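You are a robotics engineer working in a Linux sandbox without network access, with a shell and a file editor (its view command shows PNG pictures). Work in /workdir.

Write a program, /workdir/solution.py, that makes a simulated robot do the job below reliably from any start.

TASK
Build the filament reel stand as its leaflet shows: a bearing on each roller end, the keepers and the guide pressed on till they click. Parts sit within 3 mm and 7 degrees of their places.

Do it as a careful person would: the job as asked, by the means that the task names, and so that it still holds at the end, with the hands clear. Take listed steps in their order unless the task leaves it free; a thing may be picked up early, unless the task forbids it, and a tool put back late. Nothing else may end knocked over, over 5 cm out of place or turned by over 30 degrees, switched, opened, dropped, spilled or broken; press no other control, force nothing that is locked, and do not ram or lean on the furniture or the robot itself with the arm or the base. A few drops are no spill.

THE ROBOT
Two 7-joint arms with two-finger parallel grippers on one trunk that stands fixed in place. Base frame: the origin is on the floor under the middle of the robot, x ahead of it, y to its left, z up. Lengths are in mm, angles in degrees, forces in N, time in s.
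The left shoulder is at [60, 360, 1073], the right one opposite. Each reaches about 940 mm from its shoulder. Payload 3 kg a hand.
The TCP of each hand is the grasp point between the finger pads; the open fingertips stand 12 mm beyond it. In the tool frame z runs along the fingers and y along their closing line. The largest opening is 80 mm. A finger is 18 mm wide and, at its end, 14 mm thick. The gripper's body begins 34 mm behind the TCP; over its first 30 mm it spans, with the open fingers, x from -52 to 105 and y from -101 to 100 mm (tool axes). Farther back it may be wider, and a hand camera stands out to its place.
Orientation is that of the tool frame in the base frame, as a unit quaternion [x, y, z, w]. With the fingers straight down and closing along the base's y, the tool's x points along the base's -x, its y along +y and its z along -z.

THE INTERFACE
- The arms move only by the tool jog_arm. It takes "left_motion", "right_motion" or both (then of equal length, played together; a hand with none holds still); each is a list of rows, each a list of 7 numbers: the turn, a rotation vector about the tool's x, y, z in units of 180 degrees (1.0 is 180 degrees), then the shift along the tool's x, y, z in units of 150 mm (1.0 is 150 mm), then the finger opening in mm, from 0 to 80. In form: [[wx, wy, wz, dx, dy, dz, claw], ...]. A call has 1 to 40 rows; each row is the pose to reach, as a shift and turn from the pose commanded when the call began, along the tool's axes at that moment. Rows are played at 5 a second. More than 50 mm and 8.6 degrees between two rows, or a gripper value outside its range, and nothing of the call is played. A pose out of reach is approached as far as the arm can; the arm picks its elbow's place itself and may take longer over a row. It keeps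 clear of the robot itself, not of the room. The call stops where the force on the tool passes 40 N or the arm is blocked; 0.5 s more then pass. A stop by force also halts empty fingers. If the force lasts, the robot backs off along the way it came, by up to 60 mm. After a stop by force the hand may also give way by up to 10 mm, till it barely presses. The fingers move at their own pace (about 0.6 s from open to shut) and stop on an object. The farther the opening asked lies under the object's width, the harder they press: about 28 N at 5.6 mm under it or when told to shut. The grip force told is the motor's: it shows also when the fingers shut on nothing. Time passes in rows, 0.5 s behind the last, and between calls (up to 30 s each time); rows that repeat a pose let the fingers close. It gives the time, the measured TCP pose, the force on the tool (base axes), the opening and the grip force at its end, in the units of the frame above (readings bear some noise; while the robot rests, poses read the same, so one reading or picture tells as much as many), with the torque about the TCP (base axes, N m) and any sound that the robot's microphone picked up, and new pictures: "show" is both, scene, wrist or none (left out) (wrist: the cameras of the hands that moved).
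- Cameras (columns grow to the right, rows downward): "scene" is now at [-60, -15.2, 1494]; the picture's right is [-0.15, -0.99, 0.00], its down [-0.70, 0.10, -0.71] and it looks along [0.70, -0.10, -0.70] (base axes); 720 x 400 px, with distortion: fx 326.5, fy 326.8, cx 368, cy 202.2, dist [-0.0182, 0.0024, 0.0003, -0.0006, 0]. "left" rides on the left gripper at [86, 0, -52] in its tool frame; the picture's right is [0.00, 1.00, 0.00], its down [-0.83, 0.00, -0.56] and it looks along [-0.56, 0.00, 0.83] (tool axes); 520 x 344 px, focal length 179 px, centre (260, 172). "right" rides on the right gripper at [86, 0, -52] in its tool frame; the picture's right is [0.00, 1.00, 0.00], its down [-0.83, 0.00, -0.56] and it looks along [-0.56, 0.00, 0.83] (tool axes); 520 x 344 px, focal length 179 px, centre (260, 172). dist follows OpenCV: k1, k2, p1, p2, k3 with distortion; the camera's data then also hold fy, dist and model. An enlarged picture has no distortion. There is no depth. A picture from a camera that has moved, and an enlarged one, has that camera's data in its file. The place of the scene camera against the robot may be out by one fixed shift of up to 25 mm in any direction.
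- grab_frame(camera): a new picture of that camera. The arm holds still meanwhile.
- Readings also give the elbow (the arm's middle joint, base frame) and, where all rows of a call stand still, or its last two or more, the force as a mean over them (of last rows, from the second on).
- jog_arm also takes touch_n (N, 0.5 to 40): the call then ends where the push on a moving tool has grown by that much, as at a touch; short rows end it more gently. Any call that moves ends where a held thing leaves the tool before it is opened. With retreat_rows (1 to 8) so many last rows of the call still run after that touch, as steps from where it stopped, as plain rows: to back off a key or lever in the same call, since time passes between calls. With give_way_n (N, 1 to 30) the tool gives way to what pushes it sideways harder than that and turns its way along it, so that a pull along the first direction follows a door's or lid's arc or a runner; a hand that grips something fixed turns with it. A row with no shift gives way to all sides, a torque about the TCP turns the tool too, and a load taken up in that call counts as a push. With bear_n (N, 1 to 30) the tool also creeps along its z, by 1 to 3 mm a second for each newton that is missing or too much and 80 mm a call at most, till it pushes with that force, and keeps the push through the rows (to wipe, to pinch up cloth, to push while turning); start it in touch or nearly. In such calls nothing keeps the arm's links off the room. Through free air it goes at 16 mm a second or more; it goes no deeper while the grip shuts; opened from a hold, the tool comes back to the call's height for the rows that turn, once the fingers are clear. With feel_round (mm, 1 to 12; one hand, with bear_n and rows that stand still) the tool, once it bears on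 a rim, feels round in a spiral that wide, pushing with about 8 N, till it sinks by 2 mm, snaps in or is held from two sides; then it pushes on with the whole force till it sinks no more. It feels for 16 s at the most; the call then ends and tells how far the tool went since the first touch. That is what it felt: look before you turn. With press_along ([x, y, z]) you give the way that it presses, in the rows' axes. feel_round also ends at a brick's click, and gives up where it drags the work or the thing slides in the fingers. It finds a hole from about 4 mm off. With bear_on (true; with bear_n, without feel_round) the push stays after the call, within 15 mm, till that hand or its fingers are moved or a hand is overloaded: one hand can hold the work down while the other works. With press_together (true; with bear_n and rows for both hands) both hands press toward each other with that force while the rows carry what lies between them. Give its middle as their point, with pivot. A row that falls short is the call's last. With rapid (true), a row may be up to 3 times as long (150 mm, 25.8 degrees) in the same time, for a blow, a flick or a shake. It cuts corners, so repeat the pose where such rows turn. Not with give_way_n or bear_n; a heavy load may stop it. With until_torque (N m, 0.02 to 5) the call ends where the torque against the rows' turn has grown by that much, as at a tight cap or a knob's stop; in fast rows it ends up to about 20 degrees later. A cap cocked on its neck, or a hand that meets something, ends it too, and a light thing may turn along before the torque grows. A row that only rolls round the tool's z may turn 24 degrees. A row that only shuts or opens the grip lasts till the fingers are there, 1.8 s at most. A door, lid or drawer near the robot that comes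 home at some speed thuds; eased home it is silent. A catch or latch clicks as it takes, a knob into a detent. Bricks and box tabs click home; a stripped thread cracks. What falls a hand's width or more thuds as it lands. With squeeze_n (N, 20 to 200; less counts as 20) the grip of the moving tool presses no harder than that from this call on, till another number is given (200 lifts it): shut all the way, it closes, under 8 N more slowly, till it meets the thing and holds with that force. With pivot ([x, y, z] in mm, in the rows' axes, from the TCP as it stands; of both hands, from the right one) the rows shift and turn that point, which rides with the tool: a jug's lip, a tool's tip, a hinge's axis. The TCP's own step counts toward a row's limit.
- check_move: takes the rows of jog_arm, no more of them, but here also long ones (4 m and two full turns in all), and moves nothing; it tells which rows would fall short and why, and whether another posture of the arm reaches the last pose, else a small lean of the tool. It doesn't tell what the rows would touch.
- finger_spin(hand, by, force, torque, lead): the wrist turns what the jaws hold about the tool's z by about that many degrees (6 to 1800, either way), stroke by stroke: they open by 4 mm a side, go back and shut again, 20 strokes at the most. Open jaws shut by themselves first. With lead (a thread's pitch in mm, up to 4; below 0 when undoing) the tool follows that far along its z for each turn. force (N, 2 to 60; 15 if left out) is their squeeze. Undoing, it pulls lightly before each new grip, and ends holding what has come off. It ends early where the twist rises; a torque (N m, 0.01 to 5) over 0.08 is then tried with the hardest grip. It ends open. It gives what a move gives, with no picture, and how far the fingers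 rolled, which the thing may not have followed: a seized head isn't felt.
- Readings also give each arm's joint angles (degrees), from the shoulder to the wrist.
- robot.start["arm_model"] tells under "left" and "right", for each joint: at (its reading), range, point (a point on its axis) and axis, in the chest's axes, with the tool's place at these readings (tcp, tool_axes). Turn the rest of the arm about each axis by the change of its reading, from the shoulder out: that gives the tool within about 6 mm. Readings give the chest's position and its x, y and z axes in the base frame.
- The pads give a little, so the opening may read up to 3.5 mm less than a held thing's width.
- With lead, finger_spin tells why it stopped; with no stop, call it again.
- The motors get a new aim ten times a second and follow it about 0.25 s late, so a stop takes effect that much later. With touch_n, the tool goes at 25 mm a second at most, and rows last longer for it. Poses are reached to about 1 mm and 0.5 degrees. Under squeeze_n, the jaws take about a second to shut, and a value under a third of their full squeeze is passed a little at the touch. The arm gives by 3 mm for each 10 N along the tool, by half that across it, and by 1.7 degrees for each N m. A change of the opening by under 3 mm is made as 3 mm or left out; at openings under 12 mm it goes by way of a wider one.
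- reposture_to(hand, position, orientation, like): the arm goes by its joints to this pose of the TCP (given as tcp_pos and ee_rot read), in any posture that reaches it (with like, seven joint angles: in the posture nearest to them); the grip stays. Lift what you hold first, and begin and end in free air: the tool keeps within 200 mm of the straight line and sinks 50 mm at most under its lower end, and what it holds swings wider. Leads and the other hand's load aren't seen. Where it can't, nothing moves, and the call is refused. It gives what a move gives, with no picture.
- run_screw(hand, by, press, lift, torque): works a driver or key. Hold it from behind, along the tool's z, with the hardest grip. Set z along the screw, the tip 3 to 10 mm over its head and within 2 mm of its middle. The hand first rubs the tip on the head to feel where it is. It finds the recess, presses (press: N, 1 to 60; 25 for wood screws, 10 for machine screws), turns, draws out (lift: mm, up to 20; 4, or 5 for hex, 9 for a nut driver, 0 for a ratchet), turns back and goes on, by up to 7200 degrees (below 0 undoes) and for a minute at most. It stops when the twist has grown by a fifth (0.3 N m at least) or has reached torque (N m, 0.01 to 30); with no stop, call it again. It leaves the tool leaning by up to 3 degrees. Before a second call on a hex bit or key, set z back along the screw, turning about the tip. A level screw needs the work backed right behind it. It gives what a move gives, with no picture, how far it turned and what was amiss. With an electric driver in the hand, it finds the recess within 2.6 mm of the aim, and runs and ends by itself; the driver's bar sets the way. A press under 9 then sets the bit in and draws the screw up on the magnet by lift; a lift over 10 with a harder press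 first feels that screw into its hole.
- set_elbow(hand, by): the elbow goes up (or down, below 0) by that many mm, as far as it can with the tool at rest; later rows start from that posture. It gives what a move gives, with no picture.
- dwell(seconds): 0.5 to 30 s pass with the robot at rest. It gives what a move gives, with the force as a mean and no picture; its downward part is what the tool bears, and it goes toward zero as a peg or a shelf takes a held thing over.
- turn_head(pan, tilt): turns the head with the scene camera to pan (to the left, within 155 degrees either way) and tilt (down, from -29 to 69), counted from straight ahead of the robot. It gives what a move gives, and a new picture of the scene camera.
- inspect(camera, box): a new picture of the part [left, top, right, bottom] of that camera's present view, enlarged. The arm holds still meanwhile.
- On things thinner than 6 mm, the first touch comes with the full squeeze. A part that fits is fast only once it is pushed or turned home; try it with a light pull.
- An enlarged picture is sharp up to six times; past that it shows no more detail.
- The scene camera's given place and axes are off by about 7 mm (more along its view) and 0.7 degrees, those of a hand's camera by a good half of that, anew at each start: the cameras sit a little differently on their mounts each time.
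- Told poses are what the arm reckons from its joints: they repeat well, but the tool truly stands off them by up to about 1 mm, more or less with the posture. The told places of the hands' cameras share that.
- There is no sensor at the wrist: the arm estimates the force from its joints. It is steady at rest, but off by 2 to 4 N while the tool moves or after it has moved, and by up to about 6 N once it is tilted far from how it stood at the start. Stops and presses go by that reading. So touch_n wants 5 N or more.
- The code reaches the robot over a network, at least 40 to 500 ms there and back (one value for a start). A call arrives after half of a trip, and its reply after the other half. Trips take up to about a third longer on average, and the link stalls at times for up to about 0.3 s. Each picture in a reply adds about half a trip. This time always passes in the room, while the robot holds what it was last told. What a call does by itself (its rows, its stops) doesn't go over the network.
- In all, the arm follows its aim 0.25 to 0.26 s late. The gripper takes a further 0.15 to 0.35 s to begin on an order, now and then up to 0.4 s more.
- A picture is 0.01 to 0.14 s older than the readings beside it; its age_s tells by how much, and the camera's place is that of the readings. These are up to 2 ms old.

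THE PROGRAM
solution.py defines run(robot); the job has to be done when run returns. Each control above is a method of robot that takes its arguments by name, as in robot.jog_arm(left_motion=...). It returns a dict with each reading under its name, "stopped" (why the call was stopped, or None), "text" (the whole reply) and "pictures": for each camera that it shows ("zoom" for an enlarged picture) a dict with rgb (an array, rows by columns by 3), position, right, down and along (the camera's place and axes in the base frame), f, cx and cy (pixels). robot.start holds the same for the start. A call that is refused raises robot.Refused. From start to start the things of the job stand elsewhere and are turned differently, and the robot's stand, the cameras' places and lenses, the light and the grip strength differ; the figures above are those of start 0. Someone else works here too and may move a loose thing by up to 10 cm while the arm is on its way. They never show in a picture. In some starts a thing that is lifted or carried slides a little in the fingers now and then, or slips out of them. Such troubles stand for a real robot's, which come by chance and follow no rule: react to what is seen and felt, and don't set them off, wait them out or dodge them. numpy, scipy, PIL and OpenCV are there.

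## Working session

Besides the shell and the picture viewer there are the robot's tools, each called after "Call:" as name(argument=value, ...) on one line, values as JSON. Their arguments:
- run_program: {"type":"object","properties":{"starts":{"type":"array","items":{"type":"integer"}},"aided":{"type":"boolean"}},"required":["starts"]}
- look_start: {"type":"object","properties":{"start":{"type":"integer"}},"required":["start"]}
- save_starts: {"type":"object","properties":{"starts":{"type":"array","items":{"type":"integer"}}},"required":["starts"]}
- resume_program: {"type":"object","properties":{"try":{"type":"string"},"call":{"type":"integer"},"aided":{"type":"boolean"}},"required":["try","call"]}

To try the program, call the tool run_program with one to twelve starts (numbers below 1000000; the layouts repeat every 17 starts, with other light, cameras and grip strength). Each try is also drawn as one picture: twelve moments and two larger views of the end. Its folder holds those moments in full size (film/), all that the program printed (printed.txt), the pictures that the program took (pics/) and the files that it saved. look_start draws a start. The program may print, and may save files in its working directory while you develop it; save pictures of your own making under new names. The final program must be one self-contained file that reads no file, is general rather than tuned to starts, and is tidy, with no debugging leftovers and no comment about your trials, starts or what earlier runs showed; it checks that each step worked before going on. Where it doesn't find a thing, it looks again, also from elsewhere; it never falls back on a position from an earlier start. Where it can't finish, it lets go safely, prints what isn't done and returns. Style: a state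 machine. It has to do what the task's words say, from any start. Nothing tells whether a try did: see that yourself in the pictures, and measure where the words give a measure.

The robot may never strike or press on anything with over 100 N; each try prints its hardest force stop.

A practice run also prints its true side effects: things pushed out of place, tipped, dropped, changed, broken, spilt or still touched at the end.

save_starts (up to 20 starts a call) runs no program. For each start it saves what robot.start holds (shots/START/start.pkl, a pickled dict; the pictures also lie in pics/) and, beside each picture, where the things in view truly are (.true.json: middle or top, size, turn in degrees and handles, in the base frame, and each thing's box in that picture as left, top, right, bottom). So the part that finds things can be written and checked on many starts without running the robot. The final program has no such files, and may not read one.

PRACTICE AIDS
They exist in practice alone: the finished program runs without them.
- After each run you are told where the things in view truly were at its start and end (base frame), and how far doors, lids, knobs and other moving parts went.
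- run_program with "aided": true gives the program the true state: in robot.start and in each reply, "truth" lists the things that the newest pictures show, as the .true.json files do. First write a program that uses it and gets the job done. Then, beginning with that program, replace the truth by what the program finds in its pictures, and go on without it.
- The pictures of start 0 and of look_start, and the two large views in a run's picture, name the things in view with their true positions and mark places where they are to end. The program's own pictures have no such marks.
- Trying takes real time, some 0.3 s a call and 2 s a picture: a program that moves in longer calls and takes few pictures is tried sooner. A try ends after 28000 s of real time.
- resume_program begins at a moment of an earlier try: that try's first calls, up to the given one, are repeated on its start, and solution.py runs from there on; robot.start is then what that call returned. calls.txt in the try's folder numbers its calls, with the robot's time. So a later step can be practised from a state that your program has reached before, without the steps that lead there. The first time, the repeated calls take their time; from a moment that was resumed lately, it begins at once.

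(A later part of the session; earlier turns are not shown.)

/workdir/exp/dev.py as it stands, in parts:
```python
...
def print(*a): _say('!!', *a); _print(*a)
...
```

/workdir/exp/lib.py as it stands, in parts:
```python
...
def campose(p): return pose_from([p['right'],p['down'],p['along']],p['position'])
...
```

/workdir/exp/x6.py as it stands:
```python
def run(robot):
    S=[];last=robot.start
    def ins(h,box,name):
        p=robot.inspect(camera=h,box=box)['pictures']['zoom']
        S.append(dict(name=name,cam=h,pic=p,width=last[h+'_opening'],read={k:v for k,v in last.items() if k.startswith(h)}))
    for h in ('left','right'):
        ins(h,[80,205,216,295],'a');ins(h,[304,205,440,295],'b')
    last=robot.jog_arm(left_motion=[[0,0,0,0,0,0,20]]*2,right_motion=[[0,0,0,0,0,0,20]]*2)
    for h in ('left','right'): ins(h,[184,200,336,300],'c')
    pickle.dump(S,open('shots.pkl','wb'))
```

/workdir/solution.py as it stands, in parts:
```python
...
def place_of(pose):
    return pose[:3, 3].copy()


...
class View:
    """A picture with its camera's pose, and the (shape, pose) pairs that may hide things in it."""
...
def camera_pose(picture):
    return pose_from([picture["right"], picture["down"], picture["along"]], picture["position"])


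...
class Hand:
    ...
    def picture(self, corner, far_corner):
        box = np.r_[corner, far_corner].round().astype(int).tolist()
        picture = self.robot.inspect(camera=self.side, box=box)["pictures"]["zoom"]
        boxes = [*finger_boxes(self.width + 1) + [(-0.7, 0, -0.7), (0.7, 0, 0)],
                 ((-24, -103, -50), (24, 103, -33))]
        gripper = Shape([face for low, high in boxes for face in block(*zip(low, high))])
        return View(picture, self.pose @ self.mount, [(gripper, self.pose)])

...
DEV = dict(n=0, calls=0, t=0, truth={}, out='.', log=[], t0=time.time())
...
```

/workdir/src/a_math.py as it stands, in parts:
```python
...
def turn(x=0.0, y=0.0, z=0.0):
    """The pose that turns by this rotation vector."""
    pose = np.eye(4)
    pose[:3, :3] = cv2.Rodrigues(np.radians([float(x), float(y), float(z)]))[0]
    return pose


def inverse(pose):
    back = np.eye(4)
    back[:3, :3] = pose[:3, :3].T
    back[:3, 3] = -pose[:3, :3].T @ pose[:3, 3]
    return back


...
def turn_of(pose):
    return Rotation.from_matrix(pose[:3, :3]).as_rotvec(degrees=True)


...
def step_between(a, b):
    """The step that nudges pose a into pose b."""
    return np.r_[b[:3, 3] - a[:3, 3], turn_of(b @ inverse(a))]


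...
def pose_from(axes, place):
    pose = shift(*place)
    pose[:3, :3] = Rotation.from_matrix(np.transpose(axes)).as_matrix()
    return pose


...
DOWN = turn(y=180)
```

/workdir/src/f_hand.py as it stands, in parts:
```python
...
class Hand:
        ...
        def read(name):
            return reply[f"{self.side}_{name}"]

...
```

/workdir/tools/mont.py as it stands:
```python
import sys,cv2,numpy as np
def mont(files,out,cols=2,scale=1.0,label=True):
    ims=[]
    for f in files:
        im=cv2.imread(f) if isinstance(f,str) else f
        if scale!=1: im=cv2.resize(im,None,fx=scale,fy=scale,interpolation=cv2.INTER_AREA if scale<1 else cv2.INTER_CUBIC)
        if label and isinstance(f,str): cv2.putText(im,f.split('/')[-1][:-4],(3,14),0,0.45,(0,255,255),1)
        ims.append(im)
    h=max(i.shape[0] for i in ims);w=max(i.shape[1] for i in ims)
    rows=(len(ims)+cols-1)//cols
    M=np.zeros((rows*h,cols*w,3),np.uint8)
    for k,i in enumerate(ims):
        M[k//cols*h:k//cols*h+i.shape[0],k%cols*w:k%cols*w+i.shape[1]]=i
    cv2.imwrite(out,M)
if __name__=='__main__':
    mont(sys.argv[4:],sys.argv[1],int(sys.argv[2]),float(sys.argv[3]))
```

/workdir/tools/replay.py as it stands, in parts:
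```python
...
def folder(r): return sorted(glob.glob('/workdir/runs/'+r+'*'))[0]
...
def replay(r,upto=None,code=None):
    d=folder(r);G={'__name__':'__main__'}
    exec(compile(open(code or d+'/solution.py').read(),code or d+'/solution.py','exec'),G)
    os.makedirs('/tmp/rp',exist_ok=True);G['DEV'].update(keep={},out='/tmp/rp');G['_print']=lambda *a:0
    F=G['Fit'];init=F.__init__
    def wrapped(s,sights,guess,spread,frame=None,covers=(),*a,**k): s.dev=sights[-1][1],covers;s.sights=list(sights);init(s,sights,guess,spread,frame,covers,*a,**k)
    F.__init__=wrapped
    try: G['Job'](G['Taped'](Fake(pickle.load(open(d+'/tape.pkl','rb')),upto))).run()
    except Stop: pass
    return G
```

```bash
cd /workdir && cat > exp/r2.py <<'E'
exec(open('/workdir/exp/lib.py').read())
T=pickle.load(open(folder('021')+'/tape.pkl','rb'))
P=lambda r,s:pose_from(Rotation.from_quat(r[s+'_ee_rot']).as_matrix().T,r[s+'_tcp_pos'])
M={s:inverse(P(T[0],s))@campose(T[0]['pictures'][s]) for s in('left','right')}
print({k:v for k,v in T[0]['pictures']['left'].items() if k!='rgb'})
D=[]
for i,(n,k,r) in enumerate(T[1:],1):
    if n=='inspect':
        s=k['camera'];d=step_between(P(last,s)@M[s],campose(r['pictures']['zoom']));D.append(d)
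        if i==33: print(r.keys(),r['text'],{k:v for k,v in r['pictures']['zoom'].items() if k!='rgb'})
        if 30<i<58: print(i,n,d)
    else:
        last=r
        if 30<i<58: print(i,n,r['t'],r['right_tcp_pos'],turn_of(P(r,'right')@inverse(turn(z=-169)@DOWN)),r['right_wrist_force'],r['stopped'])
print(np.abs(D).max(0),np.std(D,0))
E
python exp/r2.py; sed -n 1,200p runs/021_start8/log.txt | grep true_up | head -30
```

```text
{'position': array([ 429.3,  107.6, 1051.2]), 'right': array([0., 1., 0.]), 'down': array([ 0.83, -0.  ,  0.56]), 'along': array([ 0.56,  0.  , -0.83]), 'f': 178.7, 'cx': 260.0, 'cy': 172.0, 'age_s': 0.103}
31 jog_arm 32.4 [828.6, -80.2, 854.6] [ -9.33 -16.71  99.79] [-1.1, 1.4, -0.3] None
32 reposture_to 39.4 [686.4, -162.1, 854.7] [ 0.23  0.02 -0.56] [-0.6, 1.8, -1.5] None
dict_keys(['stopped', 'text', '1.22 times; it has an f, cx and cy of its own', 'pictures']) 1.22 times; it has an f, cx and cy of its own {'position': array([ 771.1, -147.3,  908.1]), 'right': array([ 0.18, -0.98, -0.  ]), 'down': array([-0.81, -0.15,  0.56]), 'along': array([-0.55, -0.1 , -0.83]), 'f': 217.9, 'cx': 274.6, 'cy': 134.2, 'age_s': 0.074}
33 inspect [-0.73 -1.03  1.07  0.03 -0.13 -0.06]
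34 inspect [-0.83 -1.03  0.87  0.02 -0.12 -0.02]
35 jog_arm 41.4 [685.4, -161.0, 798.5] [-0.04  0.46 -0.22] [-1.4, -0.3, 0.0] None
36 inspect [-0.92 -1.49  0.19  0.13 -0.15  0.05]
37 jog_arm 42.9 [684.5, -160.7, 791.6] [-0.04  0.46 -0.22] [-1.1, -0.9, -2.6] None
38 jog_arm 43.9 [685.9, -160.6, 791.8] [-0.04  0.46 -0.33] [-2.4, -0.2, -0.8] None
39 jog_arm 45.0 [684.8, -160.6, 792.2] [-0.04  0.46 -0.33] [-1.8, -0.3, -1.7] None
40 jog_arm 46.5 [684.9, -159.9, 791.3] [ 0.06  0.58 -0.22] [-0.6, 0.4, 0.0] stopped in row 4 (right hand): the force on the tool changed by as much as was asked; the commanded pose now lies on the row's line, as far along as the tool got
41 jog_arm 47.6 [684.8, -160.1, 796.9] [ 0.06  0.58 -0.22] [0.6, 1.0, -1.9] None
42 jog_arm 48.5 [684.9, -161.1, 797.9] [ 0.06  0.58 -0.22] [0.0, 0.7, -2.0] None
43 inspect [-1.04 -0.9   0.05  0.07 -0.14  0.04]
44 jog_arm 50.0 [684.7, -160.9, 792.0] [ 0.06  0.58 -0.22] [-1.6, -0.1, -0.4] None
45 jog_arm 51.5 [686.2, -160.7, 791.2] [ 0.06  0.58 -0.22] [-0.9, -0.7, 0.3] stopped in row 4 (right hand): the force on the tool changed by as much as was asked; the commanded pose now lies on the row's line, as far along as the tool got
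46 jog_arm 52.6 [684.7, -161.2, 797.5] [-0.05  0.57 -0.22] [-0.7, -0.2, -1.8] None
47 jog_arm 53.5 [685.9, -161.6, 796.9] [-0.05  0.57 -0.22] [-0.1, 0.5, -0.1] None
48 inspect [-0.93 -1.    0.47  0.16 -0.1   0.04]
49 jog_arm 55.0 [686.2, -162.5, 791.7] [ 0.54  0.4  -0.22] [0.2, -0.1, -1.0] None
50 jog_arm 56.1 [685.4, -161.4, 792.1] [ 0.53  0.51 -0.33] [-1.4, -0.5, -0.6] None
51 jog_arm 58.5 [685.3, -161.3, 782.4] [ 0.52  0.62 -0.22] [-1.2, -0.8, -0.1] stopped in row 8 (right hand): the force on the tool changed by as much as was asked; the commanded pose now lies on the row's line, as far along as the tool got
52 jog_arm 60.4 [685.5, -161.3, 782.3] [ 0.52  0.62 -0.22] [-2.7, 0.5, 6.8] None
53 jog_arm 62.3 [685.4, -161.4, 782.3] [ 0.52  0.63 -0.33] [-1.1, -0.1, -0.7] None
54 jog_arm 63.8 [684.9, -161.3, 822.2] [ 0.52  0.62 -0.22] [0.8, -0.1, 0.0] None
55 jog_arm 65.5 [685.0, -161.5, 822.1] [ 0.52  0.62 -0.22] [0.6, 0.0, 0.0] None
56 inspect [-0.97 -0.88  0.19  0.02 -0.14  0.01]
57 jog_arm 67.3 [684.8, -161.5, 833.0] [ 0.52  0.62 -0.22] [-1.1, 0.6, -0.7] None
[1.44 1.49 1.07 0.23 0.21 0.68] [0.43 0.52 0.32 0.08 0.08 0.14]
c37 ~true_up [0.59 0.19 0.24]
c38 ~true_up [-0.81  0.09  0.04]
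c39 ~true_up [ 0.29  0.09 -0.36]
c44 ~true_up [ 0.52 -0.01 -0.14]
c49 ~true_up [-0.81  0.62  0.3 ]
c50 ~true_up [-0.01 -0.48 -0.1 ]
c70 ~true_up [ 0.48 -0.04 -0.41]
c71 ~true_up [-0.32 -0.04  0.39]
c76 ~true_up [ 0.3  -0.34  0.1 ]
c97 ~true_up [0.16 0.08 0.57]
c102 ~true_up [ 0.45  0.06 -0.59]
c103 ~true_up [-0.75  0.06 -0.19]
c104 ~true_up [0.65 0.26 0.01]
c105 ~true_up [-0.35  0.36 -0.39]
c106 ~true_up [ 0.55 -0.04  0.31]
c126 ~true_up [-0.06  0.15 -0.41]
c143 ~true_up [ 0.65 -0.27 -0.2 ]
c144 ~true_up [-0.15  0.43  0.4 ]
c145 ~true_up [-0.15 -0.17 -0.5 ]
c146 ~true_up [0.25 0.13 0.2 ]
c157 ~true_up [ 0.34 -1.46 -0.57]
c158 ~true_up [-0.16  0.34 -0.17]
c159 ~true_up [-0.46 -0.36 -0.07]
c160 ~true_up [ 1.14 -0.26  0.33]
c161 ~true_up [-0.46  0.14  0.23]
c184 ~true_up [ 0.08 -0.12 -0.1 ]
c195 ~true_up [-2.77  4.84 -2.9 ]
c196 ~true_up [ 0.33 -0.96  0.3 ]
c197 ~true_up [ 0.53 -0.76 -0.2 ]
c198 ~true_up [-0.07 -0.26 -0.5 ]
```

```bash
cd /workdir && cat > exp/r2.py <<'E'
exec(open('/workdir/exp/lib.py').read())
T=pickle.load(open(folder('021')+'/tape.pkl','rb'))
P=lambda r,s:pose_from(Rotation.from_quat(r[s+'_ee_rot']).as_matrix().T,r[s+'_tcp_pos'])
print(T[0]['pictures']['left']['down'].tolist())
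for S in ('right','left'):
  D=[];N=[];prev=None
  for i,(n,k,r) in enumerate(T[1:],1):
    if n=='inspect':
        s=k['camera']
        if s==S:
            m=inverse(P(last,s))@campose(r['pictures']['zoom']);D.append(step_between(pose_from([(0,1,0),(-0.827,0,-0.562),(-0.562,0,0.827)],(86.3,0,-52.2)),m));N.append((i,ln[:3],prev[:3]))
    else: last=r;ln=n
    prev=n
  D=np.array(D)
  for t in('jog','rep'):
    m=np.array([a[1]==t for a in N]);print(S,t,m.sum(),D[m].mean(0),D[m].std(0))
  m=np.array([a[2]=='ins' for a in N]);print('repeat',(D-np.roll(D,1,0))[m].std(0)/1.41)
  print('start',step_between(pose_from([(0,1,0),(-0.827,0,-0.562),(-0.562,0,0.827)],(86.3,0,-52.2)),inverse(P(T[0],S))@campose(T[0]['pictures'][S])))
# idle hand readings
print([r['left_tcp_pos'] for n,k,r in T[25:60] if n!='inspect'][:10])
for i,(n,k,r) in enumerate(T[1:140],1):
    if n=='jog_arm':
        s='left' if 'left_motion' in k else 'right';rows=np.array(k[s+'_motion'])
        if np.abs(rows[:,:6]).max()<1e-6 and len(k)==1: print(i,'still',np.subtract(r[s+'_tcp_pos'],last[s+'_tcp_pos']))
    if n!='inspect': last=r
E
python exp/r2.py
```

```text
[0.8262, -0.0021, 0.5634]
right jog 39 [ 0.18  0.22 -0.35  0.03 -0.01  0.01] [0.55 0.48 0.25 0.06 0.05 0.06]
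right rep 31 [ 0.42 -0.26 -0.38 -0.02 -0.03 -0.03] [0.55 0.4  0.33 0.06 0.06 0.19]
repeat [0.03 0.09 0.05 0.   0.   0.01]
start [ 0.6  -0.3  -0.1  -0.05 -0.08  0.06]
left jog 20 [ 0.5  -0.06  0.05  0.    0.    0.03] [0.35 0.27 0.36 0.06 0.05 0.05]
left rep 9 [ 0.66  0.37  0.08 -0.02 -0.01  0.1 ] [0.46 0.52 0.3  0.06 0.07 0.17]
repeat [0.11 0.26 0.14 0.01 0.01 0.12]
start [ 0.2   0.63  0.4   0.04 -0.09 -0.03]
[[449.8, 470.1, 1020.0], [450.0, 470.1, 1019.9], [449.9, 470.0, 1020.0], [450.0, 470.1, 1019.9], [450.0, 470.1, 1019.9], [450.0, 470.0, 1020.0], [449.9, 470.0, 1020.0], [449.8, 470.1, 1020.0], [449.8, 470.0, 1020.0], [449.8, 470.0, 1020.0]]
2 still [0.5 0.  0.1]
6 still [-0.2 -0.1  0.1]
27 still [0.  0.1 0.2]
30 still [-0.1 -0.1 -0.1]
53 still [-0.1 -0.1  0. ]
55 still [ 0.1 -0.2 -0.1]
60 still [0. 0. 0.]
63 still [ 0.  -0.1  0.1]
79 still [-0.2 -0.1  0. ]
81 still [ 0.2 -0.1  0.4]
87 still [0.  0.3 0.3]
90 still [0. 0. 0.]
109 still [ 0.   0.1 -0.1]
111 still [ 0.4 -0.2  0.2]
116 still [-0.4 -0.1 -0.3]
119 still [-0.1  0.  -0.1]
128 still [-0.1  0.1  0. ]
130 still [0. 0. 0.]
136 still [-0.1  0.   0.2]
```

```bash
cd /workdir && cat > exp/r3.py <<'E'
exec(open('/workdir/exp/lib.py').read())
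src=open(folder('021')+'/solution.py').read().replace("        return View(picture, self.pose @ self.mount, [(gripper, self.pose)])","        v=View(picture, self.pose @ self.mount, [(gripper, self.pose)]);v.dev=(self.side,self.pose,self.aim,camera_pose(picture),DEV['calls']);return v")
open('/tmp/s.py','w').write(src)
G=replay('021',None,'/tmp/s.py');K=G['DEV']['keep']
M=pose_from([(0,1,0),(-0.827,0,-0.562),(-0.562,0,0.827)],(86.7,0,-52.4))
for n,f in K.items():
    if f.outlines and hasattr(f.dev[0],'members') and (n<55 or n>113):
        s,p,a,c,call=f.outlines[-1].view.dev;c=c@inverse(M)
        print(n,call,s[0],'stand',place_of(f.pose).round(1),'pic-read',place_of(c)-place_of(p),'pic-aim',place_of(c)-place_of(a),'read-aim',place_of(p)-place_of(a))
E
python exp/r3.py
```

```text
22 34 r stand [ 676.3 -114.2  737.8] pic-read [-0.66 -0.61  0.71] pic-aim [-0.87 -0.29  0.4 ] read-aim [-0.2   0.33 -0.31]
24 36 r stand [ 676.1 -113.2  737.9] pic-read [-0.71 -1.08 -0.05] pic-aim [-0.79 -0.73  0.57] read-aim [-0.08  0.35  0.62]
26 43 r stand [ 676.2 -113.5  738.1] pic-read [-0.84 -0.52 -0.16] pic-aim [-1.03 -1.12 -0.1 ] read-aim [-0.19 -0.59  0.06]
28 48 r stand [ 676.4 -114.4  738.3] pic-read [-0.76 -0.55  0.28] pic-aim [-0.08 -1.23 -0.68] read-aim [ 0.68 -0.69 -0.96]
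29 56 r stand [ 675.9 -113.1  738.5] pic-read [-0.79 -0.51 -0.01] pic-aim [-0.69 -0.71 -0.11] read-aim [ 0.1 -0.2 -0.1]
33 67 r stand [ 677.1 -114.7  738.6] pic-read [-0.18 -0.66  0.5 ] pic-aim [-0.22 -0.44  0.36] read-aim [-0.04  0.22 -0.14]
35 69 r stand [ 677.3 -115.1  739. ] pic-read [-0.02 -0.26  0.04] pic-aim [-0.21 -0.47  0.34] read-aim [-0.18 -0.21  0.3 ]
37 75 r stand [ 677.  -114.6  739.4] pic-read [-0.19 -0.68  0.35] pic-aim [ 0.03 -0.85  0.76] read-aim [ 0.22 -0.16  0.41]
38 82 r stand [ 676.8 -114.8  739.7] pic-read [ 0.07 -0.39  0.25] pic-aim [ 0.27 -0.49  0.65] read-aim [ 0.2 -0.1  0.4]
42 94 l stand [ 676.7 -114.4  739.8] pic-read [ 0.51  0.39 -0.77] pic-aim [-0.22  0.13 -0.62] read-aim [-0.72 -0.26  0.15]
44 96 l stand [ 677.3 -114.7  740. ] pic-read [-0.07  0.57 -0.73] pic-aim [-0.27  0.4  -0.56] read-aim [-0.2  -0.17  0.17]
46 101 l stand [ 677.2 -114.6  739.9] pic-read [-0.04  0.36 -0.34] pic-aim [-0.3   0.29 -0.01] read-aim [-0.26 -0.08  0.33]
47 112 l stand [ 677.5 -114.3  740. ] pic-read [-0.32  0.15 -0.56] pic-aim [ 0.08 -0.05 -0.36] read-aim [ 0.4 -0.2  0.2]
51 123 l stand [ 677.  -114.5  740.1] pic-read [-0.01  0.51 -0.44] pic-aim [-0.17 -0.17 -0.62] read-aim [-0.16 -0.67 -0.18]
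53 125 l stand [ 677.1 -114.2  740.2] pic-read [-0.01  0.01 -0.45] pic-aim [0.23 0.59 0.06] read-aim [0.23 0.58 0.5 ]
54 131 l stand [ 677.3 -114.3  740.1] pic-read [-0.15  0.03 -0.29] pic-aim [-0.15  0.03 -0.29] read-aim [0. 0. 0.]
114 318 r stand [ 676.6 -112.2  740.2] pic-read [-0.79 -0.68 -0.06] pic-aim [-0.69 -0.58 -0.06] read-aim [0.1 0.1 0. ]
118 331 r stand [ 677.3 -113.1  740.3] pic-read [-0.15 -0.29  0.19] pic-aim [-0.33 -0.88  0.29] read-aim [-0.18 -0.6   0.09]
120 333 r stand [ 678.  -113.5  740.5] pic-read [-0.38 -0.36 -0.66] pic-aim [-0.31 -0.33 -0.18] read-aim [0.06 0.03 0.48]
122 338 r stand [ 677.3 -112.7  740.6] pic-read [-0.23 -0.28  0.17] pic-aim [-0.01 -1.16  0.31] read-aim [ 0.22 -0.88  0.14]
124 343 r stand [ 676.9 -112.8  740.6] pic-read [-0.09 -0.56  0.35] pic-aim [-0.35 -0.88  0.7 ] read-aim [-0.27 -0.32  0.35]
125 350 r stand [ 676.9 -112.7  740.6] pic-read [ 0.1  -0.41  0.31] pic-aim [-0.1  -0.31  0.11] read-aim [-0.2  0.1 -0.2]
129 361 r stand [ 677.2 -112.7  740.7] pic-read [-0.5  -0.22 -0.01] pic-aim [-0.55 -0.52  0.35] read-aim [-0.05 -0.3   0.36]
131 363 r stand [ 676.5 -113.5  740.6] pic-read [-0.44 -0.08  0.2 ] pic-aim [-0.55 -0.56  0.49] read-aim [-0.1  -0.48  0.28]
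132 374 r stand [ 676.9 -113.   740.8] pic-read [-0.58  0.07  0.19] pic-aim [-0.58  0.07  0.09] read-aim [ 0.   0.  -0.1]
136 385 r stand [ 677.3 -114.   740.9] pic-read [-0.98 -0.82 -0.22] pic-aim [-1.41 -0.87 -0.02] read-aim [-0.42 -0.06  0.2 ]
138 387 r stand [ 677.6 -112.5  740.9] pic-read [-0.74 -0.62  0.6 ] pic-aim [-0.49 -1.05  0.16] read-aim [ 0.25 -0.43 -0.45]
139 394 r stand [ 677.5 -112.9  741.4] pic-read [-0.74 -0.63 -0.31] pic-aim [-0.64 -0.73  0.09] read-aim [ 0.1 -0.1  0.4]
```

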